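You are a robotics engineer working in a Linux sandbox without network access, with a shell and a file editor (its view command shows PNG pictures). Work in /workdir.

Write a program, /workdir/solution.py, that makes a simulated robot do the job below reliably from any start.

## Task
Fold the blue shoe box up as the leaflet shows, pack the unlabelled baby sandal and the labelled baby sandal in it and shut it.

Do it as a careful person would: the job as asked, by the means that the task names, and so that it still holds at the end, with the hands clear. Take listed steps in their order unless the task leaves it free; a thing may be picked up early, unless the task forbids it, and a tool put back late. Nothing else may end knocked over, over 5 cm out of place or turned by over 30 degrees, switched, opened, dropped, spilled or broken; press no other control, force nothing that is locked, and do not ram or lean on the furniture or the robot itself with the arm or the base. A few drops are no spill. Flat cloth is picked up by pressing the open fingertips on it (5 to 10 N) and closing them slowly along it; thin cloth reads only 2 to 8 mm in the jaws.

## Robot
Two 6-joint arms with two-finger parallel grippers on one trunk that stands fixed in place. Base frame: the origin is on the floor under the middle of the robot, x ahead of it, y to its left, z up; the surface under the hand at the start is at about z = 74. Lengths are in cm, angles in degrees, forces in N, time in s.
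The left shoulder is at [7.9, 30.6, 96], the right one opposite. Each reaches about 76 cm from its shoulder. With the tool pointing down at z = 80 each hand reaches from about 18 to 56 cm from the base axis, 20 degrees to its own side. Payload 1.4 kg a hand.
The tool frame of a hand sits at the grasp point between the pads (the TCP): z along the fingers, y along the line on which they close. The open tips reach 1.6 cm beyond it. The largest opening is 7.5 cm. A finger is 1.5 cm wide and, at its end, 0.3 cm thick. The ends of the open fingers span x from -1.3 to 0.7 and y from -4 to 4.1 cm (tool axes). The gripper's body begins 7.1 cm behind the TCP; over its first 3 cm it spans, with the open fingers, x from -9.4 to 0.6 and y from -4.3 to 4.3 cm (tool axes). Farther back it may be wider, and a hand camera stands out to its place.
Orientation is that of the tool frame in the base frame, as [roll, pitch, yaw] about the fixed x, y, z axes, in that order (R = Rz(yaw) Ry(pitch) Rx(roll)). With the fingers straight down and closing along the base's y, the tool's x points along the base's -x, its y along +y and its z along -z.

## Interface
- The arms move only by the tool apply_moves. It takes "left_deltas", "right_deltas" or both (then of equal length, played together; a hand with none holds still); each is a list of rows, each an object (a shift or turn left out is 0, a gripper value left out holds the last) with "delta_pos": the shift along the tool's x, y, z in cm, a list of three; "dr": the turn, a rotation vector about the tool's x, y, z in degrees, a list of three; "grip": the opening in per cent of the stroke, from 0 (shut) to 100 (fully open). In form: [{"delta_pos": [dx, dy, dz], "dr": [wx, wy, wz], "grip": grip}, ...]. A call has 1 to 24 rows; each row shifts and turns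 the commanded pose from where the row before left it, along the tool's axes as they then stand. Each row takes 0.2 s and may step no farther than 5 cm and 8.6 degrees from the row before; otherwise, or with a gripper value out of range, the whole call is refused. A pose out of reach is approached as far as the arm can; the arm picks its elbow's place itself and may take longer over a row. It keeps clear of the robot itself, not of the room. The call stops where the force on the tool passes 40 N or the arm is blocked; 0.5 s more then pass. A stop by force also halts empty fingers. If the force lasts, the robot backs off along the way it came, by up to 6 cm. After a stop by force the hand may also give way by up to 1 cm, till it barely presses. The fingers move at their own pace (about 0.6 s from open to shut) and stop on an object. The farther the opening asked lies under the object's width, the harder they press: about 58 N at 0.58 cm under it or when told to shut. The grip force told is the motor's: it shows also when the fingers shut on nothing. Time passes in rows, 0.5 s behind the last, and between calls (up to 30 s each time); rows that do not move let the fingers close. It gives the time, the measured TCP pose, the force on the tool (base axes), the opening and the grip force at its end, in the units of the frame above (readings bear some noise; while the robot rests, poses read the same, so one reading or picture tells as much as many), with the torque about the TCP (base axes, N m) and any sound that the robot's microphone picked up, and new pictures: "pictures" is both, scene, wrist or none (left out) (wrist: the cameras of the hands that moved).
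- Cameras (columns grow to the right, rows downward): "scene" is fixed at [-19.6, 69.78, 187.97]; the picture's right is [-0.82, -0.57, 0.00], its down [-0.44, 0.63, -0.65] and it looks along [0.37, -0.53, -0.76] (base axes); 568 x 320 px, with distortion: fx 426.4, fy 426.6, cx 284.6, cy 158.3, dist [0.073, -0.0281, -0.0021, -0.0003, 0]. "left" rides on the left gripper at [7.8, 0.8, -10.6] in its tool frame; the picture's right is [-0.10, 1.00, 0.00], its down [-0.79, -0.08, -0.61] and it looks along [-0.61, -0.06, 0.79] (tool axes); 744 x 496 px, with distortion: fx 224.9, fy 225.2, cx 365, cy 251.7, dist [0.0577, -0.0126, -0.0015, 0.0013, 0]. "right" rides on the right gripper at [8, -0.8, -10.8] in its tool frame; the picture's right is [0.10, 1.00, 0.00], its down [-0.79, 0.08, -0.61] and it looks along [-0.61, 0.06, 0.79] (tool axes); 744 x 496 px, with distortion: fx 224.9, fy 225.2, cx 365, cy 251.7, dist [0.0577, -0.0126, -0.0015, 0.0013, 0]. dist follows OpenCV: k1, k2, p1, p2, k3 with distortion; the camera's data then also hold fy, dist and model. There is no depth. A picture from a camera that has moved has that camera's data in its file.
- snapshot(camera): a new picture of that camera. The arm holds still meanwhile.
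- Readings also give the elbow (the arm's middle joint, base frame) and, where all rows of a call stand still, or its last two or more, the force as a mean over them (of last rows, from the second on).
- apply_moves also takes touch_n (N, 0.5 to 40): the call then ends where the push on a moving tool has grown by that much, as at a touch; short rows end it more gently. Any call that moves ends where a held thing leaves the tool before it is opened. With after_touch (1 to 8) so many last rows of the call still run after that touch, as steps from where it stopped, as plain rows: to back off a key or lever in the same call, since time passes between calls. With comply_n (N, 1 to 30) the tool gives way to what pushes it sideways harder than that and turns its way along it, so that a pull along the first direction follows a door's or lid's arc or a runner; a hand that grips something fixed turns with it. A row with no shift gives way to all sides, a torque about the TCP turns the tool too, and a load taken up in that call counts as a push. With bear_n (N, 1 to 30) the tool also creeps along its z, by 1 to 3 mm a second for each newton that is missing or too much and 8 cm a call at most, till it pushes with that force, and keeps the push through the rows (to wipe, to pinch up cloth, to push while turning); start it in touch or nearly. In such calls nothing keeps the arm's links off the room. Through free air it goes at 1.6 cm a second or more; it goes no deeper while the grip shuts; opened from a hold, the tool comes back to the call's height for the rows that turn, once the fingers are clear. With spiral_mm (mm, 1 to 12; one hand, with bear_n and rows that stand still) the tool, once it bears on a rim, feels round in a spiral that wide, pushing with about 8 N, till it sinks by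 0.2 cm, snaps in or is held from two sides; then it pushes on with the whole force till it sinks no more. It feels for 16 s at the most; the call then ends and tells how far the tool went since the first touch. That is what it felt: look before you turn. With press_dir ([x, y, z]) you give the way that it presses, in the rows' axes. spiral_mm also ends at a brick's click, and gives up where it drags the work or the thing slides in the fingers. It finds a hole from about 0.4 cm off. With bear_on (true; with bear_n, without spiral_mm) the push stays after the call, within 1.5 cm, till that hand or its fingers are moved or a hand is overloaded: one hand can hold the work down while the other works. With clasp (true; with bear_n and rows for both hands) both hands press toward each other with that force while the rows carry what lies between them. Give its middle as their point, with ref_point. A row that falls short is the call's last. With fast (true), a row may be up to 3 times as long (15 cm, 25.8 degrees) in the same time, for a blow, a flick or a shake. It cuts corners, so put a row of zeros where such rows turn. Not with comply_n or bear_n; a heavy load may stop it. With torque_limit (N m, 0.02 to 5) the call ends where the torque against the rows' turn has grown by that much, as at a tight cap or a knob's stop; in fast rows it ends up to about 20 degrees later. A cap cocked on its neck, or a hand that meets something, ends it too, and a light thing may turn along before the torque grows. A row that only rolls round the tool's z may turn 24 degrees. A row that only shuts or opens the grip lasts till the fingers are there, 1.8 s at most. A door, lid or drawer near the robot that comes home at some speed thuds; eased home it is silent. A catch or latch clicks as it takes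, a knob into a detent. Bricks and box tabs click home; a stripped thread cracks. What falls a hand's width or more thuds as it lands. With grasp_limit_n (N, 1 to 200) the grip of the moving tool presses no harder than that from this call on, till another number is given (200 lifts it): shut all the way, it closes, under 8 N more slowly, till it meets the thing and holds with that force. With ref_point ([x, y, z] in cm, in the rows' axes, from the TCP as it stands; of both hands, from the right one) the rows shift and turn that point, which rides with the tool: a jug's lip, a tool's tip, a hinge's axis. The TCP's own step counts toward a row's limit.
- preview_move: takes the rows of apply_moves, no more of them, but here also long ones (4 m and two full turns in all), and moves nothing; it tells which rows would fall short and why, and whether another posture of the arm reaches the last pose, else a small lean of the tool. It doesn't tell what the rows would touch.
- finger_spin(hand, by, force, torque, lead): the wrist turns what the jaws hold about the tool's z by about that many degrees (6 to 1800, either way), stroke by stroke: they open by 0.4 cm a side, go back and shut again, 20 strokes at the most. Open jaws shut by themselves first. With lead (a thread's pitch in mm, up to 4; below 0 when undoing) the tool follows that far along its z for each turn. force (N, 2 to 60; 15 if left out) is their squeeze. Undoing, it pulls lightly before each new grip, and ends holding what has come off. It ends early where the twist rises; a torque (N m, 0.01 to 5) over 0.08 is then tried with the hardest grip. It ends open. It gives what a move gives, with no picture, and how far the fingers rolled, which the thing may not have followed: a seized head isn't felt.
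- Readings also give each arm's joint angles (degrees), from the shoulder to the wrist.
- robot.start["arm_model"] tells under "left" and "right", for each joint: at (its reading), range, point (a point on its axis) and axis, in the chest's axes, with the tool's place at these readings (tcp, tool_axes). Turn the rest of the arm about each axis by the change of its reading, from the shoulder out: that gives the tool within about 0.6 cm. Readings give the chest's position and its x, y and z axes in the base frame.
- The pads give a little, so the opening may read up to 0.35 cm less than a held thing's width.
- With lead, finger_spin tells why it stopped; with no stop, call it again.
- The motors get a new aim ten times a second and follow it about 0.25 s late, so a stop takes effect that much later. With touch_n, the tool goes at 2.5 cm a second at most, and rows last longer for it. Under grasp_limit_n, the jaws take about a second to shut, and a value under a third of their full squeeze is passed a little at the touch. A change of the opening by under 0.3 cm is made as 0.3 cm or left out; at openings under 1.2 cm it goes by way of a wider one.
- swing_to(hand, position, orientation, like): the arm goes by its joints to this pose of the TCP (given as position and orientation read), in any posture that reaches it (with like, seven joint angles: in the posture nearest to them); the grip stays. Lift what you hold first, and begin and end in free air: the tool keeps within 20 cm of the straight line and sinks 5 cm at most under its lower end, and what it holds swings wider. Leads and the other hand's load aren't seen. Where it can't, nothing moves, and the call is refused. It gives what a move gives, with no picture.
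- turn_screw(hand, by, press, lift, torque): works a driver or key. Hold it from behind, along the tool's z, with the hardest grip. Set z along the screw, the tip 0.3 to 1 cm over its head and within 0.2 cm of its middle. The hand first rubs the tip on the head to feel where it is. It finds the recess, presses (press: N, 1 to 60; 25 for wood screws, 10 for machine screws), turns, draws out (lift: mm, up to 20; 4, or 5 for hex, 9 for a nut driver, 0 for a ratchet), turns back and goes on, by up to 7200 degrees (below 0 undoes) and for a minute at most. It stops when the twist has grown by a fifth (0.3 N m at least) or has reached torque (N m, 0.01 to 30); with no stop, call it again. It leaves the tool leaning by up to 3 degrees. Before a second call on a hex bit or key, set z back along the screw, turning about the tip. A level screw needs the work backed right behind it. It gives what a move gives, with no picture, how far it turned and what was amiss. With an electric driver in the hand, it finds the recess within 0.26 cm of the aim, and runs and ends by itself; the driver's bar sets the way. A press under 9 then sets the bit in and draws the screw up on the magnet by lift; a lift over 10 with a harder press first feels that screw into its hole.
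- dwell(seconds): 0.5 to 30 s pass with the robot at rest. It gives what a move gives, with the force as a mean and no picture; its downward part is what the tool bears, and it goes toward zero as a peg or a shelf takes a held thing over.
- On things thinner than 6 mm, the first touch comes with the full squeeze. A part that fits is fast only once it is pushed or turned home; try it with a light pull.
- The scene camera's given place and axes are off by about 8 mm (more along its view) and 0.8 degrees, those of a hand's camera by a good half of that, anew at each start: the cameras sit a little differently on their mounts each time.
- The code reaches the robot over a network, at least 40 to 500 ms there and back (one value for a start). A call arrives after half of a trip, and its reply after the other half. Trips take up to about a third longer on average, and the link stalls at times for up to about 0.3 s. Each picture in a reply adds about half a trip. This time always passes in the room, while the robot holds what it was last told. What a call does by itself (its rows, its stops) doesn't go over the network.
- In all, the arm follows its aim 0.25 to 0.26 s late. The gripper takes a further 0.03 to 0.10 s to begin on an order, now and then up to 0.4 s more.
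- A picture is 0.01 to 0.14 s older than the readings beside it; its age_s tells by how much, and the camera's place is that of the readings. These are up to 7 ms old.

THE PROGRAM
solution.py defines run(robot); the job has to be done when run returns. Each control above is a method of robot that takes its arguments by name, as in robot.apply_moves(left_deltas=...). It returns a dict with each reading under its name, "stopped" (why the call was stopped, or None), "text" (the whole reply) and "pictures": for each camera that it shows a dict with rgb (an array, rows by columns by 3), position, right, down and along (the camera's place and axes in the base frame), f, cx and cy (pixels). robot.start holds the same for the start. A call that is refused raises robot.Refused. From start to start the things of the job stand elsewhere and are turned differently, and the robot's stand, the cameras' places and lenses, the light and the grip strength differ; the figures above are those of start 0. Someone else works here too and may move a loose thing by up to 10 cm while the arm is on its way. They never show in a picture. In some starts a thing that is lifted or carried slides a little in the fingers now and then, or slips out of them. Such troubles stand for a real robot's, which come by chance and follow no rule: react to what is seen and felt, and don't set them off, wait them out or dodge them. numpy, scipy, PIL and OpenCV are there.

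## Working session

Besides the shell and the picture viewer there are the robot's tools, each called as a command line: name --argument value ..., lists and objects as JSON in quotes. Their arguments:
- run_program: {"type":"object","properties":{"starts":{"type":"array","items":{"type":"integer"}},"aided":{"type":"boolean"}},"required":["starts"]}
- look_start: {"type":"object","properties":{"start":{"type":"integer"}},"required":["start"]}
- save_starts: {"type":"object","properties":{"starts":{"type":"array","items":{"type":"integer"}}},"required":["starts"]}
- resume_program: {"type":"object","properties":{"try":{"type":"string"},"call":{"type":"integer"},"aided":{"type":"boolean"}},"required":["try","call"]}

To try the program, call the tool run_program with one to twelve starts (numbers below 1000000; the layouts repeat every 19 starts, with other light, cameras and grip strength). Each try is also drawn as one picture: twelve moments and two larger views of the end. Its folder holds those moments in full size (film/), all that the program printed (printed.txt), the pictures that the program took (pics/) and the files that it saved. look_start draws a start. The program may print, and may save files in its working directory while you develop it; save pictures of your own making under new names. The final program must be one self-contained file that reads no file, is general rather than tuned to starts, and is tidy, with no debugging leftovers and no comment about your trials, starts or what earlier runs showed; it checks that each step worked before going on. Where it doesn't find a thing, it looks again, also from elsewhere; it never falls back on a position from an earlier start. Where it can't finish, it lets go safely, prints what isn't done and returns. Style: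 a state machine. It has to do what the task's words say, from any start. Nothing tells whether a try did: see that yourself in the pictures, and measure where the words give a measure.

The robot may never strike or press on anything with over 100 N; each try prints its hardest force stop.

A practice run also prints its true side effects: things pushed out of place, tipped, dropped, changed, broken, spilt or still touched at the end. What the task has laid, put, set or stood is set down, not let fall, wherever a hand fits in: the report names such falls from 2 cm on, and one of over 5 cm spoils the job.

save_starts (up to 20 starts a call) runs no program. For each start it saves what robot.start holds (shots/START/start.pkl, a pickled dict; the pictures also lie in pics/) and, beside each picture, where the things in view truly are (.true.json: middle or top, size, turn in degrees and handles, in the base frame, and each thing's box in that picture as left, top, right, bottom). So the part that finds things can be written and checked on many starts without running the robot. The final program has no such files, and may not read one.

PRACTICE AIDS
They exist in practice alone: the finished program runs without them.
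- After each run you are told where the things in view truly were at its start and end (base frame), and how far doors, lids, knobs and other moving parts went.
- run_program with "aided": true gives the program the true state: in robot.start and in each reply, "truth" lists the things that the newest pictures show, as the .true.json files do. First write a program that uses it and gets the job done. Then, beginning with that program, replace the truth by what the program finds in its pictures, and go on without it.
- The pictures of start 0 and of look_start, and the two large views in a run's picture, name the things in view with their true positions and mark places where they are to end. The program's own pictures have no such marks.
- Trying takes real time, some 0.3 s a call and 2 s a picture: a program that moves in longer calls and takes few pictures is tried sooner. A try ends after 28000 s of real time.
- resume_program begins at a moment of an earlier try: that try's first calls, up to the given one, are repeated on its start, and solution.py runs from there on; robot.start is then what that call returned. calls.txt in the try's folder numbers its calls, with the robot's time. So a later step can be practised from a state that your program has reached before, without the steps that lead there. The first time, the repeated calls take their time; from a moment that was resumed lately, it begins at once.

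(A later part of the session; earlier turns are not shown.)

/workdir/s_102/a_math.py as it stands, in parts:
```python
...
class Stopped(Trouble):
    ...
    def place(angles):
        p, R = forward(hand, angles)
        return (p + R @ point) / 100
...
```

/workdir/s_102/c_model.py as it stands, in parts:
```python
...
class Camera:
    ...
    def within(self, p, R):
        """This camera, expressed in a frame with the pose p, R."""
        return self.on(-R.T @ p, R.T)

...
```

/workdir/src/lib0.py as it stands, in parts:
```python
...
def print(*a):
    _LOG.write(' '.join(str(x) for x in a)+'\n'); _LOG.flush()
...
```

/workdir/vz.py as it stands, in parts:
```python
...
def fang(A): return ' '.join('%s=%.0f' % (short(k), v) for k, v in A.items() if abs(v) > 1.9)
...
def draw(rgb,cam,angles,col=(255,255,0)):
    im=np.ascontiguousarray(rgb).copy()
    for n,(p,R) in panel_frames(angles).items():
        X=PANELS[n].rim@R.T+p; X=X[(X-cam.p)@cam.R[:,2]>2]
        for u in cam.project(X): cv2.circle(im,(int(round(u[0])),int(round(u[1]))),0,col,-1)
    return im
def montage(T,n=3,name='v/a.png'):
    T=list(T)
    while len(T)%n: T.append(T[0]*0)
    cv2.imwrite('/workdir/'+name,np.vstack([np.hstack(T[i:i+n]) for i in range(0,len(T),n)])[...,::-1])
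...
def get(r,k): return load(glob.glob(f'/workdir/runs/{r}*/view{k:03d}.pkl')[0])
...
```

```bash
cd /workdir; for s in 380 382 383 386 391 392 393 394 395 396 397 398; do echo == $s; grep -n -E 'look|TROUBLE' runs/103_start$s/log.txt | grep -E 'NW=|FW=|TROUBLE|BAD' | cut -c1-220 | tail -8; done; ls runs/103_start398 | head -50
```

```text
== 380
73:look 40 r 535.8 246/18 e0.6  FW=2 WT=-3 box (38.7 -13.1 -0.5) 
77:look 42 r 562.8 269/2 e0.6  FW=20 box (38.4 -13.0 0.6) 
81:look 44 r 574.4 182/42 e0.6  FW=20 WT=-4 IW=3 box (38.4 -13.0 0.9) 
111:look 45 r 632.3 279/10 e0.6  FW=89 WT=91 IW=95 box (38.6 -13.3 0.8) 
128:look 50 l 760.9 280/2 e0.8  NW=87 FWi=88 box (39.9 -12.7 -19.5) 
== 382
16:look 13 r 111.8 46/124 e1.5 BAD  
66:look 34 r 507.7 258/4 e0.8  FW=3 WT=-5 box (37.4 -12.9 -2.4) 
70:look 36 r 533.5 212/44 e0.6  FW=19 WT=-2 IW=2 box (36.9 -12.3 -0.0) 
74:look 38 r 544.7 211/11 e0.8  FW=19 WT=-2 box (37.0 -12.2 -0.1) 
102:look 39 r 594.8 317/15 e0.8  FW=85 WT=91 IW=94 box (37.0 -12.4 -0.3) 
119:look 44 l 720.9 266/1 e0.7  NW=87 FWi=87 box (39.8 -12.6 -19.9) 
132:## TROUBLE PACK: the fingers landed on a sandal 772.6  
== 383
74:look 39 r 631.8 224/48 e0.6  FW=2 WT=-3 box (38.2 -13.2 -0.3) 
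78:look 41 r 662.8 276/6 e0.6  FW=20 box (37.9 -12.9 1.6) 
82:look 43 r 677.3 169/41 e0.6  FW=20 box (37.8 -12.8 1.9) 
111:look 44 r 747.2 304/26 e0.8  FW=89 WT=91 IW=94 box (38.1 -13.2 1.7) 
128:look 49 l 894.8 215/9 e0.7  NW=87 FWi=87 box (39.9 -12.6 -19.6) 
== 386
76:look 41 r 594.1 260/1 e0.5  FW=19 box (38.0 -12.1 1.8) 
80:look 43 r 606.8 179/35 e0.6  FW=20 WT=-3 IW=2 box (37.9 -12.0 2.1) 
109:look 44 r 667.3 261/11 e0.7  FW=90 WT=90 IW=90 box (38.2 -12.2 1.7) 
126:look 49 l 803.0 284/3 e0.8  NW=87 FWi=87 box (40.0 -12.6 -19.5) 
== 391
74:## TROUBLE EARS: stopped in row 14 (left hand): the force on the tool passed its limit at 40 N (the readings are from after the stop); the commanded pose is now the measured one 568.8  
90:look 43 r 659.0 271/6 e0.5  FW=2 WT=-4 box (39.6 -12.6 -0.6) 
94:look 45 r 686.4 272/6 e0.6  FW=19 box (39.4 -12.6 0.7) 
98:look 47 r 698.8 224/7 e0.5  FW=20 box (39.4 -12.5 0.8) 
133:look 48 r 774.0 298/11 e0.8  FW=89 WT=91 IW=95 box (39.5 -12.7 0.4) 
150:look 53 l 908.8 288/3 e0.8  NW=87 FWi=86 box (39.7 -12.3 -19.9) 
== 392
10:## TROUBLE LAY_OUT: no sandal lies well between the jaws 56.3  
34:## TROUBLE FAR_SIDE: the far side lies flat again 238.8  
82:look 37 r 575.5 252/17 e0.9  FW=2 WT=-4 box (38.3 -13.1 -1.6) 
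86:look 39 r 601.8 266/6 e0.6  FW=20 WT=-2 box (37.7 -13.0 0.5) 
90:look 41 r 613.3 194/16 e1.0  FW=16 IW=2 box (37.8 -12.7 -0.1) 
119:look 42 r 668.5 256/24 e0.8  FW=90 WT=90 IW=90 box (38.0 -13.0 0.3) 
136:look 47 l 797.3 257/4 e0.8  NW=87 FWi=87 box (39.9 -12.5 -20.0) 
== 393
71:look 38 r 571.3 317/20 e0.9  FW=2 WT=-6 IW=3 box (37.8 -12.7 -1.0) 
72:look 39 r 574.0 257/1 e0.9  FW=4 WT=-6 box (37.7 -12.7 -1.1) 
76:look 41 r 603.1 249/4 e0.7  FW=20 WT=4 IW=-6 box (37.4 -12.3 0.6) 
80:look 43 r 616.6 214/12 e0.8  FW=21 WT=-5 box (37.4 -12.3 0.9) 
110:look 44 r 684.5 259/14 e0.8  FW=90 WT=90 IW=90 box (37.6 -12.5 0.5) 
127:look 49 l 823.8 283/10 e0.8  NW=87 FWi=87 box (40.1 -12.5 -19.5) 
== 394
31:## TROUBLE FAR_SIDE: the far side lies flat again 239.9  
79:look 37 r 600.6 254/17 e0.7  FW=3 WT=-5 box (38.9 -12.9 -0.6) 
83:look 39 r 629.0 269/4 e0.6  FW=19 box (37.7 -12.0 5.2) 
87:look 41 r 641.9 192/14 e1.1  FW=17 WT=4 IW=-4 box (37.6 -11.7 4.4) 
119:look 42 r 707.2 272/22 e0.8  FW=90 WT=90 IW=90 box (37.9 -12.0 5.0) 
136:look 47 l 844.0 284/10 e0.8  NW=87 FWi=87 box (40.0 -12.6 -19.8) 
== 395
64:look 32 r 519.8 246/15 e0.8  FW=3 WT=-4 box (37.6 -12.9 -2.1) 
68:look 34 r 548.7 218/43 e0.6  FW=20 box (37.1 -12.7 -0.4) 
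72:look 36 r 561.8 171/49 e0.6  FW=20 WT=-4 box (37.1 -12.6 -0.3) 
102:look 37 r 628.5 293/9 e0.8  FW=89 WT=91 IW=94 box (37.2 -12.9 -0.5) 
119:look 42 l 768.1 282/2 e0.8  NW=87 FWi=87 box (40.1 -12.7 -19.0) 
== 396
30:## TROUBLE LAY_OUT: stopped in row 3 (right hand): the force on the tool passed its limit at 40 N (the readings are from after the stop); the commanded pose is now the measured one 241.4  
84:look 48 r 697.7 259/2 e0.7  FW=2 WT=-4 box (37.6 -13.0 -1.2) 
88:look 50 r 726.2 222/20 e0.7  FW=19 WT=-3 IW=2 box (37.2 -12.7 0.3) 
92:look 52 r 739.4 191/15 e0.7  FW=19 WT=-4 IW=3 box (37.2 -12.6 0.2) 
120:look 53 r 797.7 250/10 e0.7  FW=90 WT=90 IW=90 box (37.4 -12.9 0.3) 
137:look 58 l 936.9 273/14 e0.8  NW=86 FWi=87 box (39.9 -12.6 -19.5) 
151:## TROUBLE PACK: no sandal lies well between the jaws 998.2  
== 397
11:## TROUBLE LAY_OUT: no sandal lies well between the jaws 61.7  
25:look 20 r 136.3 50/175 e1.4 BAD  
78:look 43 r 548.5 259/20 e0.6  FW=2 WT=-3 box (39.1 -12.5 -0.3) 
82:look 45 r 573.8 264/14 e0.6  FW=20 WT=-2 box (39.1 -12.5 -0.1) 
86:look 47 r 585.0 170/66 e0.6  FW=20 WT=4 IW=-6 box (39.1 -12.4 0.1) 
115:look 48 r 637.5 312/12 e0.7  FW=90 WT=91 IW=94 box (39.5 -12.8 0.1) 
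132:look 53 l 764.3 270/4 e0.8  NW=86 FWi=87 box (40.3 -12.6 -19.9) 
== 398
176:## TROUBLE SHUT: the box is not where it was 1116.7  
180:look 77 r 1146.5 96/51 e0.9 BAD  
181:## TROUBLE SHUT: the box is not where it was 1146.5  
185:look 79 r 1174.5 96/51 e0.9 BAD  
186:## TROUBLE SHUT: the box is not where it was 1174.5  
194:look 83 r 1221.5 55/110 e1.4 BAD  
195:## TROUBLE SHUT: the box is not where it was 1221.5  
200:## TROUBLE SHUT: the right hand cannot reach its goal 1251.1  
ajar_far5.ck
ajar_front10.ck
ajar_near7.ck
back12.ck
calibrate2.ck
calls.txt
ears8.ck
far_side4.ck
film
film.png
flap14.ck
front9.ck
lay_out3.ck
log.txt
near_side6.ck
pack15.ck
pics
printed.txt
rolled11.ck
search1.ck
shut16.ck
shut17.ck
shut18.ck
shut19.ck
shut20.ck
shut21.ck
shut22.ck
solution.py
view001.pkl
view002.pkl
view003.pkl
view004.pkl
view005.pkl
view006.pkl
view007.pkl
view008.pkl
view009.pkl
view010.pkl
view011.pkl
view012.pkl
view013.pkl
view014.pkl
view015.pkl
view016.pkl
view017.pkl
view018.pkl
view019.pkl
view020.pkl
view021.pkl
view022.pkl
```

```bash
cd /workdir; sed -n 125,175p runs/103_start398/log.txt | cut -c1-200; grep -n "LID_POSES\|LID_STATES\|SWAYING\|^TAUT" s/*.py; for s in 380 382 383 386 391 392 393 394 395 396 397; do echo == $s; grep -A4 'CHECKPOINT shut' runs/103_start$s/log.txt | cut -c1-120; done; cat vz.py
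```

```text
## turned 866.8 r (0.6 -9.0 3.6) lag (-0.8 -0.3 -1.5) w 0.72  
look 47 l 874.0 270/68 e1.1   box (40.1 -14.2 -19.8) 
## pinched 878.5 l (-2.7 34.5 9.3) lag (0.2 0.0 -0.1) w 0.14  
## bent 890.1 l (-2.5 27.1 16.1) lag (0.0 -0.8 -1.5) w 0.14  
look 48 l 897.3 345/20 e0.6  FL=68 box (40.5 -12.6 -19.7) 
## turned 903.3 r (0.7 -8.7 3.7) lag (-0.8 -0.9 -1.5) w 0.72  
CHECKPOINT pack15 906.6 
look 49 r 910.6 249/9 e0.7   box (39.7 -9.7 -29.7) 
## contents [] 910.6 r (39.2 -9.0 15.0) lag (-0.1 -0.1 0.1) w 7.49  
## sandal [49.7 33.6 74.1] 149 a72 921.8 l (50.0 33.7 12.8) lag (0.2 0.1 -0.2) w 7.45  
## around 925.9 l (49.8 33.7 2.3) lag (-0.0 -0.2 -0.4) w 7.45  
## offset -0.2 far -5.8 925.9 l (49.8 33.7 2.3) lag (-0.0 -0.2 -0.4) w 7.45  
## lifted 930.5 l (49.7 33.7 11.0) lag (0.1 -0.1 0.4) w 4.39  
look 54 l 938.7 221/15 e0.7   box (39.8 -9.1 -29.8) 
## offset -0.3 far -6.0 938.7 l (41.8 -6.0 11.8) lag (0.0 0.0 -0.4) w 4.39  
## down 942.5 l (41.7 -5.3 2.5) lag (-0.4 0.1 -1.1) w 4.39  
## leave -4.8 3.5 946.7 l (41.2 -4.6 8.6) lag (0.1 -0.1 0.5) w 7.49  
look 57 r 956.4 254/6 e0.7   box (39.6 -9.7 -29.8) 
## contents [('(-0.4 5.0 0.0)', 173, 88)] 956.4 r (39.9 -9.3 14.9) lag (-0.2 0.1 0.2) w 7.49  
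## sandal [ 39.8 -51.8  74.1] 177 a73 967.7 r (40.0 -51.9 12.2) lag (-0.1 0.1 0.4) w 7.49  
## around 972.0 r (39.9 -51.8 2.0) lag (-0.2 -0.1 -0.1) w 7.49  
## offset 0.0 far -6.2 972.0 r (39.9 -51.8 2.0) lag (-0.2 -0.1 -0.1) w 7.49  
## lifted 977.4 r (39.7 -51.7 10.8) lag (0.1 -0.1 0.7) w 4.43  
look 62 r 981.4 276/7 e0.8   box (39.4 -9.3 -29.7) 
## offset 0.0 far -6.0 981.4 r (38.4 -12.5 11.7) lag (-0.3 0.1 -0.2) w 4.43  
## down 985.3 r (38.0 -12.1 2.1) lag (-0.2 -0.2 -0.5) w 4.43  
## leave -6.3 5.2 989.7 r (38.0 -12.1 8.6) lag (-0.1 0.1 0.5) w 7.49  
look 65 r 998.1 268/7 e0.7   box (39.4 -9.9 -29.8) 
## contents [('(-0.7 -2.3 0.0)', 177, 192)] 998.1 r (39.3 -9.6 14.9) lag (0.0 0.3 0.2) w 7.49  
CHECKPOINT shut16 998.1 
look 66 r 1001.3 117/52 e0.9   box (39.7 -9.9 -29.8) 
look 67 l 1007.1 400/10 e0.7  BW=9 box (39.8 -9.1 -30.0) 
!! STOP 1012.7 stopped in row 6 (left hand): the force on the tool passed its limit at 40 N (the readings are from after the stop); the commanded pose is now the measured one [] lower_lid:1489<shut:19
## TROUBLE SHUT: stopped in row 6 (left hand): the force on the tool passed its limit at 40 N (the readings are from after the stop); the commanded pose is now the measured one 1014.2  
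   at recover:306 < play:286 < follow:310 < lower_lid:1489 < shut:1961
CHECKPOINT shut17 1030.0 lost
look 68 r 1033.6 334/37 e0.7  box (39.4 -10.3 -29.6) 
look 69 r 1045.8 128/59 e0.9   box (39.3 -10.3 -29.1) 
look 70 l 1051.6 409/7 e0.7   box (39.6 -9.5 -29.7) 
## half 1062.8 l (-3.9 2.1 15.5) lag (-0.1 0.1 -0.0) w 0.0  
## lowered 1067.0 l (-4.1 0.5 13.9) lag (0.0 -0.0 -0.2) w 0.0  
look 71 r 1067.0 151/114 e1.1 BAD  
## TROUBLE SHUT: the box is not where it was 1067.0  
   at require:27 < look:1041 < tuck_flap:1506 < shut:1962 < work:2005
CHECKPOINT shut18 1080.7 lost
look 72 r 1084.6 324/53 e0.7  box (39.0 -10.7 -28.4) 
look 73 r 1096.5 120/50 e0.9   box (39.0 -10.7 -27.8) 
look 74 l 1102.3 395/14 e0.7  L=27 box (39.3 -10.2 -28.6) 
## half 1112.5 l (-3.9 4.7 20.2) lag (-0.1 -3.7 -3.2) w 0.0  
## lowered 1116.7 l (-3.8 0.4 15.0) lag (-0.2 -0.5 -0.9) w 0.0  
look 75 r 1116.7 80/135 e1.0 BAD  
s/f_hands.py:80:TAUT = 1  # the flap is drawn up by this much more, so that the lid's own crease stays straight
s/f_hands.py:81:SWAYING = 'back wall', 'lid'  # once raised, these rest at another angle after every touch
s/f_hands.py:86:LID_POSES = [{'back wall': back, 'lid': lid} for back, lid in (
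s/f_hands.py:89:LID_STATES = [{'back wall': back, 'lid': lid, 'flap': flap} for back, lid, flap in (
s/f_hands.py:149:        slack.update(dict.fromkeys(SWAYING if angles['back wall'] else (), 5))
s/f_hands.py:160:            box.angles.update({name: fit.angles[name] for name in SWAYING})
s/f_hands.py:189:        guesses = (LID_POSES if box.angles['back wall'] else
s/g_fold.py:352:        self.look_at_lid(LID_POSES)
s/h_job.py:364:            slope = sum(self.box.angles[name] for name in SWAYING)
s/h_job.py:381:        back, lid, start = (self.box.angles[name] for name in (*SWAYING, 'flap'))
s/h_job.py:426:        self.box.angles.update(LID_STATES[0])
s/h_job.py:428:        self.look('left', LID_STATES)
== 380
CHECKPOINT shut16 877.5 
look 70 r 880.2 171/22 e1.0   box (39.2 -9.8 -30.3) 
look 71 l 885.1 394/12 e0.7  BW=23 box (39.4 -9.0 -30.4) 
## half 894.2 l (-4.1 2.2 16.2) lag (0.1 -0.0 -0.7) w 0.0  
## lowered 897.8 l (-4.1 0.5 14.6) lag (0.0 0.0 -1.0) w 0.0  
== 382
CHECKPOINT shut17 873.9 
look 69 r 876.3 218/30 e1.0   box (39.1 -10.0 -30.7) 
look 70 l 881.2 401/20 e0.8  BW=29 box (39.8 -9.1 -30.9) 
## half 889.8 l (-4.1 2.5 16.1) lag (0.0 -0.3 -0.6) w 0.0  
## lowered 893.3 l (-4.1 0.7 14.2) lag (0.0 -0.2 -0.5) w 0.0  
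== 383
CHECKPOINT shut16 1042.9 
look 69 r 1046.3 197/35 e0.9   box (39.5 -9.7 -29.5) 
look 70 l 1052.7 391/22 e0.7  BW=26 box (39.7 -9.1 -29.3) 
## half 1063.6 l (-4.0 2.2 16.0) lag (-0.0 -0.0 -0.5) w 0.0  
## lowered 1068.0 l (-4.0 0.4 14.3) lag (-0.0 0.1 -0.6) w 0.0  
== 386
CHECKPOINT shut16 930.0 
look 69 r 933.0 219/23 e1.0   box (39.4 -9.5 -29.5) 
look 70 l 938.5 385/9 e0.7  BW=22 box (39.6 -8.9 -29.8) 
## half 948.5 l (-3.8 2.5 15.8) lag (-0.3 -0.3 -0.4) w 0.0  
## lowered 952.5 l (-3.9 0.7 13.6) lag (-0.2 -0.2 0.1) w 0.0  
== 391
CHECKPOINT shut17 1034.1 
look 73 r 1037.0 210/23 e1.0   box (39.0 -9.6 -30.4) 
look 74 l 1042.4 420/14 e0.8  BW=29 box (39.4 -8.7 -30.3) 
## half 1052.0 l (-3.9 2.3 16.2) lag (-0.1 -0.1 -0.7) w 0.0  
## lowered 1055.9 l (-3.8 0.4 14.4) lag (-0.2 0.1 -0.7) w 0.0  
== 392
CHECKPOINT shut19 920.7 
look 67 r 923.1 194/22 e1.0   box (39.2 -9.7 -29.2) 
look 68 l 928.0 401/15 e0.7  BW=24 box (39.4 -9.1 -29.2) 
## half 937.2 l (-3.9 2.3 16.0) lag (-0.1 -0.1 -0.5) w 0.0  
## lowered 940.8 l (-3.9 0.6 14.1) lag (-0.1 -0.1 -0.5) w 0.0  
== 393
CHECKPOINT shut16 959.7 
look 69 r 962.6 183/22 e1.1   box (39.3 -9.6 -30.2) 
look 70 l 968.5 389/18 e0.8  BW=28 box (39.4 -9.1 -30.2) 
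## half 978.6 l (-3.9 2.4 15.9) lag (-0.2 -0.2 -0.4) w 0.0  
## lowered 982.7 l (-3.9 0.6 14.1) lag (-0.1 -0.1 -0.4) w 0.0  
== 394
CHECKPOINT shut18 975.5 
look 67 r 978.3 219/30 e1.0   box (39.6 -9.6 -29.3) 
look 68 l 983.8 406/17 e0.7  BW=24 box (39.8 -9.0 -29.4) 
## half 993.6 l (-3.9 2.3 15.8) lag (-0.1 -0.1 -0.4) w 0.0  
## lowered 997.6 l (-4.0 0.7 13.9) lag (-0.1 -0.2 -0.2) w 0.0  
== 395
CHECKPOINT shut16 904.5 
look 63 r 907.7 138/26 e0.9   box (38.9 -10.1 -28.1) 
look 64 l 913.4 382/15 e0.7  BW=23 box (39.6 -9.2 -30.1) 
## half 923.8 l (-4.1 2.3 15.9) lag (0.0 -0.1 -0.4) w 0.0  
## lowered 927.9 l (-4.0 0.4 14.2) lag (-0.0 0.0 -0.5) w 0.0  
== 396
CHECKPOINT shut18 1113.1 
look 85 r 1116.0 166/22 e1.0   box (38.9 -9.8 -29.7) 
look 86 l 1121.8 387/9 e0.7  BW=25 box (39.4 -9.2 -30.1) 
## half 1132.0 l (-4.0 2.4 16.0) lag (-0.0 -0.2 -0.5) w 0.0  
## lowered 1136.0 l (-4.0 0.6 14.3) lag (-0.1 -0.1 -0.6) w 0.0  
== 397
CHECKPOINT shut17 876.3 
look 73 r 878.4 221/23 e1.0   box (39.4 -10.0 -29.6) 
look 74 l 883.3 403/16 e0.8  BW=28 box (39.7 -9.2 -29.6) 
## half 891.9 l (-4.2 2.3 15.9) lag (0.1 -0.1 -0.4) w 0.0  
## lowered 895.4 l (-4.1 0.5 14.3) lag (0.1 -0.0 -0.6) w 0.0  
import pickle,glob,cv2,numpy as np,sys,os
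exec(''.join(open(f).read() for f in sorted(glob.glob('/workdir/s/[a-e]_*.py'))))
np.set_printoptions(precision=1,suppress=True,linewidth=170)
def short(k): return ''.join(w[0] for w in k.split()).upper() if k not in ('far wing', 'flap') else {'far wing': 'FWi', 'flap': 'FL'}[k]
def fang(A): return ' '.join('%s=%.0f' % (short(k), v) for k, v in A.items() if abs(v) > 1.9)
def load(f):
    d=pickle.load(open(f,'rb')); d['camera']=Camera(**d['cam']); d['f']=f
    if d['box']:
        b=Box(0,0,0,74); b.__dict__.update(d['box']); b.angles={**dict.fromkeys(HINGES,0.),**b.angles}; d['B']=b
    return d
def draw(rgb,cam,angles,col=(255,255,0)):
    im=np.ascontiguousarray(rgb).copy()
    for n,(p,R) in panel_frames(angles).items():
        X=PANELS[n].rim@R.T+p; X=X[(X-cam.p)@cam.R[:,2]>2]
        for u in cam.project(X): cv2.circle(im,(int(round(u[0])),int(round(u[1]))),0,col,-1)
    return im
def montage(T,n=3,name='v/a.png'):
    T=list(T)
    while len(T)%n: T.append(T[0]*0)
    cv2.imwrite('/workdir/'+name,np.vstack([np.hstack(T[i:i+n]) for i in range(0,len(T),n)])[...,::-1])
def look(v,box,angles,slack,reaches=(20,14,8,5,3,3)):
    before=v.camera.within(box.origin,box.axes); swing = np.r_[np.radians(np.cross(UP, before.p)), UP] * 4
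    spread = np.diag(vec(1.5, 1.5, 0.3, 0.5, 0.5, 0.1) ** 2) + np.outer(swing, swing)
    return Fit(v,before,angles,spread,{**{n:3 for n in HINGES if angles[n]},**slack},reaches)
def get(r,k): return load(glob.glob(f'/workdir/runs/{r}*/view{k:03d}.pkl')[0])
def drawfit(v,cam,angles):
    im=np.ascontiguousarray(v.rgb).copy(); P,X,o,_=visible_edges(cam,panel_frames(angles)); u,n=image_normals(cam,P,X); off,fd=find_edges(v,u,n,o,3)
    for a,b,c in zip(u,o,fd): cv2.circle(im,(int(round(a[0])),int(round(a[1]))),1,((0,255,0) if b else (0,255,255)) if c else ((255,0,0) if b else (255,0,255)),-1)
    return im
```

View /workdir/runs/103_start398/film.png

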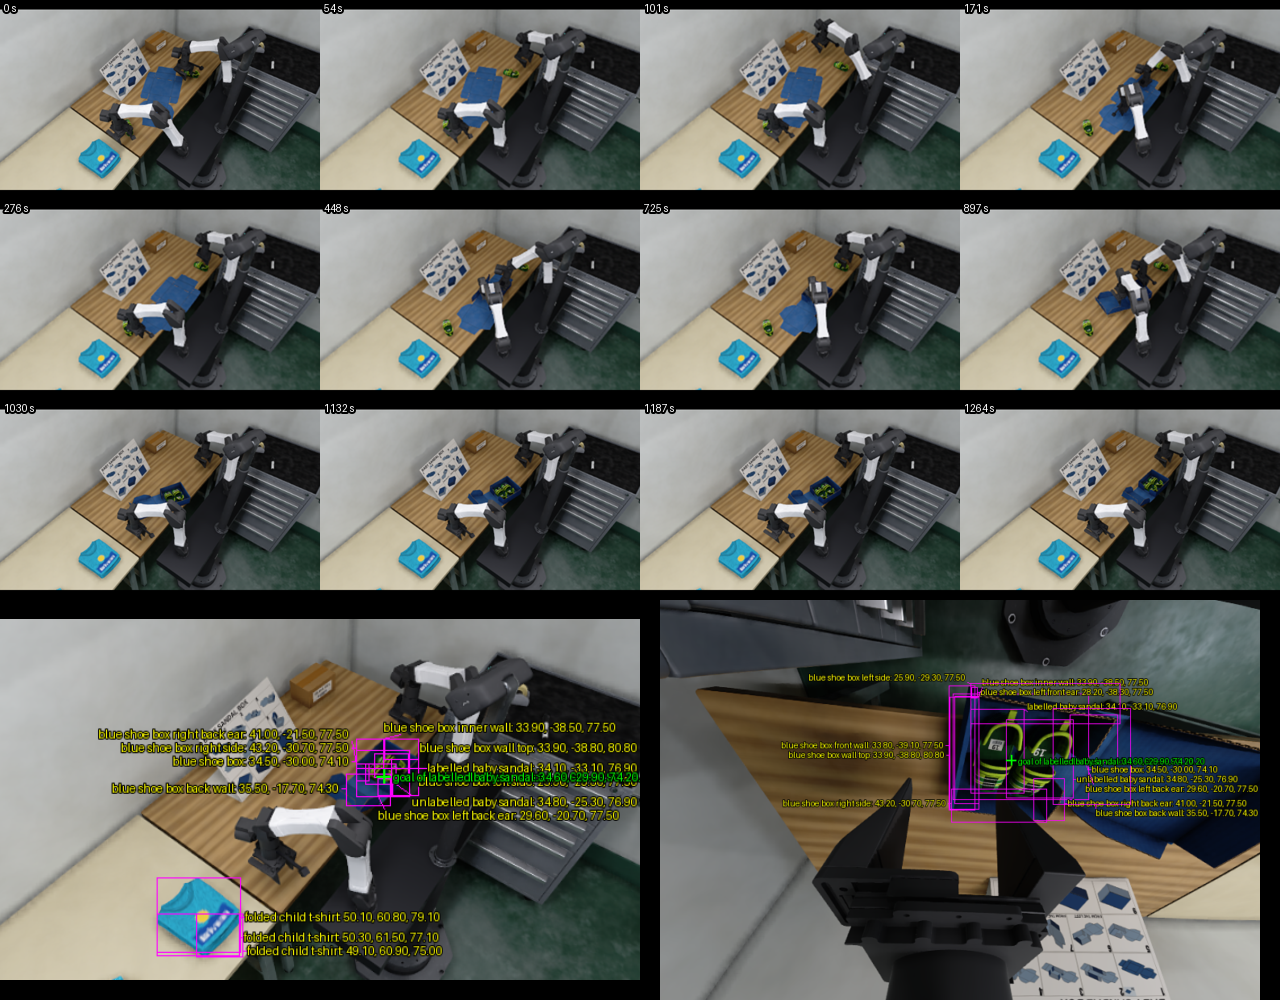

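```bash
cd /workdir; sed -n 60,262p s/f_hands.py
```

```text
        y, z = UP * self.face, rot_z(self.way)[:, 0]
        return np.column_stack([np.cross(y, z), y, z])


FAR_HOLD = Hold(12.3, 6.5, 70)
NEAR_PRY = Stroke((8.6, -4), (-15.3, -4), 90, 4)
NEAR_HOLD = Hold(-10.8, 4, -100, 18, 10)
FAR_SIDE = Pinch('right', 'far side', 12.6, -4, 160, 1)
RAISING = {'far side': (Hold(-3, 7, 30, 0, -20), Stroke((8.6, -4), (15.3, -4), 90, 15)),
           'near side': (Hold(1.5, 6.5, -30, 25, -21), Stroke((-8.6, -4), (-15.3, -4), 90, 15, 15))}
EAR_HOLD = Hold(0, 35, 10)
EARS = (Pinch('right', 'near front ear', -12.9, -12.5, 0, 1),
        Pinch('right', 'far front ear', 12.9, -12.5, 180, 1),
        Pinch('right', 'far back ear', 12.9, 12.5, 190, -1),
        Pinch('right', 'near back ear', -12.9, 12.5, 0, -1))
FRONT_HOLD = Hold(-0.5, 4.5, -10, 20, -14)
FRONT = Pinch('right', 'front wall', 0, -12.4, 90, 1)
WINGS = (Pinch('left', 'far wing', 12.2, 28.8, -105, -1, 6.5),
         Pinch('left', 'near wing', -12.2, 28.8, -75, 1, 6.5))
FLAP = Pinch('left', 'flap', -2.5, 36.1, -60, -1, 7.5)
TAUT = 1  # the flap is drawn up by this much more, so that the lid's own crease stays straight
SWAYING = 'back wall', 'lid'  # once raised, these rest at another angle after every touch
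FRONT_PANELS = 'front wall', 'wall top', 'inner wall'
FRONT_STATES = [dict(zip(FRONT_PANELS, angles)) for angles in (
    (0, 0, 0), (12, 2, 0), (25, 15, 0), (50, 20, 5), (50, 28, 30), (50, 28, 57), (55, 50, 55),
    (52, 27, 72), (90, 90, 90))]
LID_POSES = [{'back wall': back, 'lid': lid} for back, lid in (
    (16, 2), (24, 2), (32, 4), (26, 16), (40, 25), (55, 30), (50, 47), (70, 47), (88, 45), (88, 65),
    (90, 90))]
LID_STATES = [{'back wall': back, 'lid': lid, 'flap': flap} for back, lid, flap in (
    (90, 90, 90), (90, 80, 90), (88, 68, 60), (88, 68, 30), (88, 58, 45),
    *((back, lid, 60) for back in range(25, 91, 13) for lid in (5, 35, 50)))]


def scan(name, angles):
    return [{name: angle} for angle in angles]


def landing(p, R, force):
    """Stops that come down gently on p and then press on it."""
    return ([(p + z * UP, R) for z in (6, 3.8, 2.4, 1.6, 1, 0.5, 0)]
            + [(p, R, -push * UP) for push in (2, 4, 7, 11, 16) if push < force]
            + [(p, R, -force * UP)])


def backed(hand, p, R, *distances):
    """Stops at these distances behind a pose of the fingertips."""
    places = [p - R[:, 2] * distance for distance in distances]
    return [(place, within_reach(hand, place, R, margin=3)) for place in places]


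def raised(hand, p, R, *heights):
    """Stops at these heights above a pose of the fingertips."""
    return [(p + z * UP, within_reach(hand, p + z * UP, R)) for z in heights]


def upright(hand, p, heading, tilt=0):
    """A stop with the tool as upright as the reach allows."""
    return p, within_reach(hand, p, facing(heading, tilt))


# ---------------------------------------------------------------- looking and moving about

class Workplace:
    """What is known of the arms and the box, and the moves that all steps share."""

    def __init__(self, robot):
        self.arms = Arms(robot)
        self.calibration = Calibration(self.arms)
        self.box = Box(*WORK_PLACE, self.calibration.table)
        self.held = None  # the pose of the left fingers while they press the blank down
        self.tray = None  # where the right hand has the tray while it grips the front wall
        self.taken = None  # the hand that carries a sandal, and where that lay
        self.felt = set()  # the panels that stayed in the jaws all through their folding
        self.failures = Counter()  # how often each state had to be begun anew

    def view(self, hand):
        rgb, _ = self.arms.picture(hand)
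        return View(rgb, self.calibration.camera(hand, self.arms.joints(hand)))

    def fit(self, view, angles, place=None, loose=()):
        """Fits the box to a view, from its known place or from another."""
        box = self.box if place is None else Box(*place, self.level(0))
        camera = view.camera.within(box.origin, box.axes)
        swing = np.r_[np.radians(np.cross(UP, camera.p)), UP] * 4
        shift = 1.5 if self.tray is None else 0.5
        calibrated = bool(self.calibration.views)
        spread = vec(shift, shift, 0.3, 0.5, 0.5, 0.1) if calibrated else vec(3, 3, 3, 5, 5, 1)
        slack = {name: 3 for name in HINGES if angles[name]}
        slack.update(dict.fromkeys(SWAYING if angles['back wall'] else (), 5))
        slack.update(dict.fromkeys(loose, 8))
        return Fit(view, camera, angles, np.diag(spread ** 2) + np.outer(swing, swing), slack,
                   NEAR_REACHES if place is None else FAR_REACHES)

    def adopt(self, hand, view, fit):
        """Places the box so that it lies to the fingertips as the fit says."""
        box, tip, turn = self.box, self.arms.at(hand), fit.camera.R @ view.camera.R.T
        box.yaw = bearing(turn[0])
        box.origin[:2] = (tip - box.axes @ (fit.camera.p + turn @ (tip - view.camera.p)))[:2]
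        if box.angles['back wall']:
            box.angles.update({name: fit.angles[name] for name in SWAYING})

    def credit(self, fit, names):
        """A fit's score, with a bonus if it agrees with a fold that the jaws have felt."""
        return fit.score + 12 * all(name in self.felt
                                    and abs(fit.angles[name] - self.box.angles[name]) < 15
                                    for name in names)

    def look(self, hand, *scans):
        """Updates the box's place from a new picture; each scan lists guesses at hinge angles."""
        view, angles = self.view(hand), dict(self.box.angles)
        back = angles['back wall']
        fit = max((self.fit(view, {**angles, 'back wall': back + more})
                   for more in ((0, -9, 9) if back else (0,))), key=score_of)
        for guesses in scans:
            fit = max((self.fit(view, {**angles, **guess}, loose=guess) for guess in guesses),
                      key=lambda fit: self.credit(fit, guesses[0]))
            angles.update({name: fit.angles[name] for name in guesses[0]})
        self.seen(hand, fit, angles, scans)
        if fit.good:
            self.box.angles = angles
            self.adopt(hand, view, fit)
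        require(fit.good or (not scans and (self.held or self.tray is not None)),
                'the box is not where it was')
        return view

    def locate(self, yaws):
        """Searches the table for the box, from one lookout after another."""
        views, box = [View(*self.arms.picture('scene'))], self.box
        guesses = (LID_POSES if box.angles['back wall'] else
                   FRONT_STATES if box.angles['front wall'] else [{}])
        for hand, p, heading in LOOKOUTS:
            self.arms.travel(hand, *upright(hand, p, heading, 12), height=self.clearance(),
                             grip=7.5, rest=2)
            views.append(self.view(hand))
            fits = []
            for guess in guesses:
                angles = {**box.angles, **guess}
                places = best_places(views, angles, self.level(0), np.arange(22, 66, 2),
                                     np.arange(-36, 20, 2), yaws)
                turned = [place for place in places if abs(wrap(place[2] - places[0][2])) > 90]
                fits += [self.fit(views[-1], angles, place) for place in places[:3] + turned[:3]]
            fit = max(fits, key=score_of)
            self.seen(hand, fit, fit.angles, None)
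            if fit.sure:
                self.adopt(hand, views[-1], fit)
            self.go_home(hand)
            if fit.sure:
                return
        raise Trouble('the box is nowhere to be seen')

    def survey(self):
        """Calibrates both arms on the flat blank."""
        arms, calibration, box = self.arms, self.calibration, self.box
        calibration.places.append(box.place)
        for hand in SIDE:
            for along, height, tilt, roll in ((8, 19, 5, 0), (8, 12, 20, 60), (0, 10, 10, -60),
                                              (16, 10, 0, 10)):
                p = box.at(0, along, height)
                away = rot_z(outward(hand, p))[:, 0]
                R = facing(outward(hand, p), tilt) @ rot_z(-roll)
                for p in p + np.outer(range(7, -20, -1), away):
                    if p[0] < 54 and joint_margin(inverse(hand, p - R @ TIP, R)) > 5:
                        break
                arms.travel(hand, p, R, grip=7.5, rest=2)
                calibration.add_view(hand, arms.joints(hand), arms.picture(hand)[0])
            self.go_home(hand)
        require(calibration.solve(), 'the views of the blank do not agree')
        arms.offset = {hand: calibration.errors[hand][:6] for hand in SIDE}
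        self.box = Box(*calibration.places[-1], calibration.table)

    def box_near(self, place, tolerance):
        return np.all(abs(self.box.place - place) < tolerance)

    def level(self, height):
        return self.box.origin[2] + height

    def clearance(self):
        """The height at which fingertips pass over the box."""
        return self.level(max(self.box.top() + 3.5, 10))

    def go_home(self, hand):
        height = self.clearance() if hand == 'left' else 0
        self.arms.travel(hand, HOME[hand], DOWN, height=max(height, self.level(14)))
        if hand in self.arms.adrift:
            self.arms.swing(hand, HOME[hand], DOWN)

    def go_behind_lid(self):
        self.arms.travel('left', *upright('left', BEHIND_LID, 0))

    def pose(self, hand, p, heading, tilt=0, lean=0):
        """Tool axes with a heading in the box frame, tilted further where the reach needs it."""
        return within_reach(hand, p, facing(self.box.yaw + heading, tilt, lean))

    def hover(self, hand, x, y, z, heading, tilt=0, lean=0, grip=7.5):
        p = self.box.at(x, y, z)
        self.arms.travel(hand, p, self.pose(hand, p, heading, tilt, lean),
                         height=min(self.clearance(), p[2]), grip=grip, rest=2)

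    def overview(self, *scans):
        self.hover('right', 3, -1, 16, 10, 5)
        self.look('right', *scans)
```

```bash
cd /workdir; cat > v/t1.py <<'E'
exec(open('vz.py').read())
r='103_start398'
T=[]
for k in (43,44,45,46,47,48,49,67,68,70,74):
    d=get(r,k)
    print(k, d['B'].place.round(1), fang(d['B'].angles), list(d.keys()) if k==43 else '')
    if k in (44,46,47,48,67,70):
        cam=d['camera'].within(d['B'].origin,d['B'].axes)
        T.append(draw(d['rgb'],cam,d['B'].angles))
montage(T,2)
E
python3 v/t1.py; sed -n 105,126p runs/103_start398/log.txt | cut -c1-160; grep -n "def swing_by" -B42 -A32 s/*.py | cut -d- -f2- | cut -c1-130
```

```text
43 [ 39.5 -12.5  -6. ] FW=90 WT=90 IW=90 BW=25 L=3 NS=90 NFE=90 NBE=93 FS=90 FFE=90 FBE=91 ['hand', 'rgb', 'cam', 'box', 'true', 'angles', 'things', 'mirrored', 'pose', 'time', 'where', 'camera', 'f', 'B']
44 [ 41.5 -17.   22. ] B=20 FW=90 WT=90 IW=90 BW=32 L=-3 NS=90 NFE=90 NBE=93 FS=90 FFE=90 FBE=91 
45 [ 41.5 -17.   22.3] B=20 FW=90 WT=90 IW=90 BW=27 L=-3 NS=90 NFE=90 NBE=93 FS=90 FWi=88 FFE=90 FBE=91 
46 [ 39.5 -12.5 -20. ] FW=90 WT=90 IW=90 BW=23 L=-2 NS=90 NW=88 NFE=90 NBE=93 FS=90 FWi=88 FFE=90 FBE=91 
47 [ 39.5 -12.5 -20. ] FW=90 WT=90 IW=90 BW=19 NS=90 NW=86 NFE=90 NBE=93 FS=90 FWi=87 FFE=90 FBE=91 
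48 [ 40.1 -14.2 -19.8] FW=90 WT=90 IW=90 BW=19 FL=74 NS=90 NW=86 NFE=90 NBE=93 FS=90 FWi=87 FFE=90 FBE=91 
49 [ 39.  -9. -30.] FW=90 WT=90 IW=90 BW=21 FL=68 NS=90 NW=86 NFE=90 NBE=93 FS=90 FWi=87 FFE=90 FBE=91 
67 [ 39.7  -9.9 -29.8] FW=90 WT=90 IW=90 BW=19 L=-2 FL=68 NS=90 NW=86 NFE=90 NBE=93 FS=90 FWi=87 FFE=90 FBE=91 
68 [ 39.8  -9.1 -30. ] FW=90 WT=90 IW=90 BW=9 FL=68 NS=90 NW=86 NFE=90 NBE=93 FS=90 FWi=87 FFE=90 FBE=91 
70 [ 39.3 -10.3 -29.1] FW=90 WT=90 IW=90 L=-3 FL=68 NS=90 NW=86 NFE=90 NBE=93 FS=90 FWi=87 FFE=90 FBE=91 
74 [ 39.  -10.7 -27.8] FW=90 WT=90 IW=90 BW=2 L=21 FL=68 NS=90 NW=86 NFE=90 NBE=93 FS=90 FWi=87 FFE=90 FBE=91 
!! KEY 715.6 heard click, click lock_front:1402
look 41 r 721.9 252/23 e0.8  FW=90 WT=90 IW=90 box (38.7 -12.3 1.4) 
CHECKPOINT back12 733.5 
look 42 r 735.9 399/28 e0.9   box (38.5 -12.0 1.4) 
## turned 743.4 r (0.0 -9.8 3.5) lag (-0.5 -1.1 -1.8) w 0.72  
## turned 751.5 r (0.0 -8.7 3.6) lag (-0.4 -0.4 -1.6) w 0.72  
## pinched 753.3 l (-2.6 33.4 11.3) lag (0.1 0.1 0.3) w 0.14  
## back up 767.7 l (-2.5 7.2 27.3) lag (-0.0 -0.4 0.7) w 0.14  
look 43 l 776.9 364/13 e0.8  BW=32 box (40.1 -12.0 -6.1) 
CHECKPOINT wings13 776.9 
## turned 783.5 r (0.3 -10.1 3.6) lag (-0.3 -0.5 -2.5) w 0.72  
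look 44 l 786.2 248/59 e0.7   box (41.5 -17.0 22.3) 
## pinched 791.4 l (12.1 22.3 20.0) lag (0.1 -0.1 -0.1) w 0.18  
## bent 809.2 l (5.2 20.9 21.4) lag (-0.3 -0.2 0.1) w 0.18  
look 45 l 823.1 274/52 e0.8   box (42.1 -17.7 23.8) 
## pinched 828.4 l (-12.4 23.0 19.1) lag (0.2 -0.1 0.1) w 0.14  
## bent 846.6 l (-4.9 21.6 20.7) lag (-0.0 -0.1 0.1) w 0.14  
## turned 859.1 r (0.6 -9.0 3.6) lag (-0.8 -0.3 -1.5) w 0.72  
look 46 l 863.3 194/12 e0.7  NW=86 FWi=87 box (40.2 -12.7 -19.2) 
CHECKPOINT flap14 863.3 
## turned 866.8 r (0.6 -9.0 3.6) lag (-0.8 -0.3 -1.5) w 0.72  
look 47 l 874.0 270/68 e1.1   box (40.1 -14.2 -19.8) 
178-        return p, R @ pinch.axes
179-
180-    def pinch(self, pinch, pose):
181-        self.arms.follow(pinch.hand, [pose], grip=0, rest=4)
182-        self.note('pinched', pinch.hand)
183-        require(0.07 < self.arms.width[pinch.hand] < 0.9, 'the jaws missed the ' + pinch.panel)
184-
185-    def take(self, pinch, state, clear=8):
186-        """Looks at a panel from this far off and pinches it, in the tool axes of a state."""
187-        arms, hand = self.arms, pinch.hand
188-        arms.travel(hand, *backed(hand, *self.grasp(pinch, state), clear)[0],
189-                    height=self.level(10), grip=pinch.opening, rest=2)
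190-        self.look(hand)
191-        pose = self.grasp(pinch, state)
192-        arms.follow(hand, backed(hand, self.grasp(pinch, {})[0], pose[1], *sweep(clear - 2, 0, 2)),
193-                    rest=1)
194-        self.pinch(pinch, pose)
195-
196-    def bend(self, pinch, states, back=0, seconds=10, flat=None):
197-        """Takes the hinges through the states by a pinched panel, and back to one of them."""
198-        poses = [self.grasp(pinch, state, flat) for state in states]
199-        self.arms.follow(pinch.hand, poses)
200-        self.arms.wait(seconds)
201-        self.note('bent', pinch.hand)
202-        if self.arms.width[pinch.hand] > 0.07:
203-            self.felt.add(pinch.panel)
204-        self.arms.follow(pinch.hand, poses[back:][::-1])
205-        self.box.angles.update(states[back])
206-
207-    def drag(self, pinch, goal):
208-        """Slides the blank to a place by a pinched panel."""
209-        start, stops = self.box.place, []
210-        for part in sweep(0, 1, 0.15):
211-            self.box.put(start + (goal - start) * part)
212-            stops.append(self.grasp(pinch, {}))
213-        self.arms.follow(pinch.hand, stops, rest=2)
214-        self.arms.settle(pinch.hand, *stops[-1])
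215-
216-    def leave(self, pinch, clear=8):
217-        stops = backed(pinch.hand, *self.grasp(pinch, {}), 0, 0, 0, *sweep(2, clear - 1, 3))
218-        self.arms.follow(pinch.hand, stops, grip=4)
219-
s/g_fold.py:220:    def swing_by(self, pinch, states, back, clear=8, seconds=10):
221-        self.take(pinch, states[0], clear)
222-        self.bend(pinch, states, back, seconds)
223-        self.leave(pinch, clear)
224-
225-    def look_at_front(self, y=-11, scans=()):
226-        """Sees how the front is folded; gives the height of the inner wall's edge."""
227-        self.hover('right', -1, y, 13, 0, 8)
228-        self.look('right', FRONT_STATES, *scans)
229-        return self.box.on_panel('inner wall', 0, -22.8)[0][2] - self.level(0)
230-
231-    def roll_front(self):
232-        """Folds the inner wall over the ears, one finger inside and one outside the front wall."""
233-        arms, box = self.arms, self.box
234-
235-        def stop(y, finger, front, over, lean, ahead, up):
236-            over = max(over, box.angles['wall top'] + box.angles['inner wall'])
237-            state = {'front wall': front, 'wall top': over * 0.7, 'inner wall': over * 0.3}
238-            p, R = box.on_panel('inner wall', -4, y, state)
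239-            axes = box.axes @ facing(0, 0, lean)
240-            return p - R[:, 2] * 0.15 - axes @ finger, axes, box.axes @ vec(0, ahead, up)
241-
242-        wedge = vec(0, 0.7, -1.3)
243-        R = box.axes @ facing(0, 0, 38)
244-        p = box.at(-4, -23.6, 0.1)
245-        arms.travel('right', p + 6 * UP, R, height=self.level(9), grip=0)
246-        arms.follow('right', [(p + z * UP, R) for z in (4, 2.4, 1.4, 0.7, 0.3, 0, 0)]
247-                    + [stop(-22.8, wedge, *row) for row in LIFTING], rest=1)
248-        self.note('lifted', 'right')
249-        for opening, *row in ROLLING:
250-            p, R, push = stop(-20.7, vec(0, opening / 2, 0), *row)
251-            for more in (0, 4, 8, 12):  # the inner wall can catch on the ears
252-                arms.follow('right', [(p, R, push - more * UP)], grip=opening, rest=1)
```

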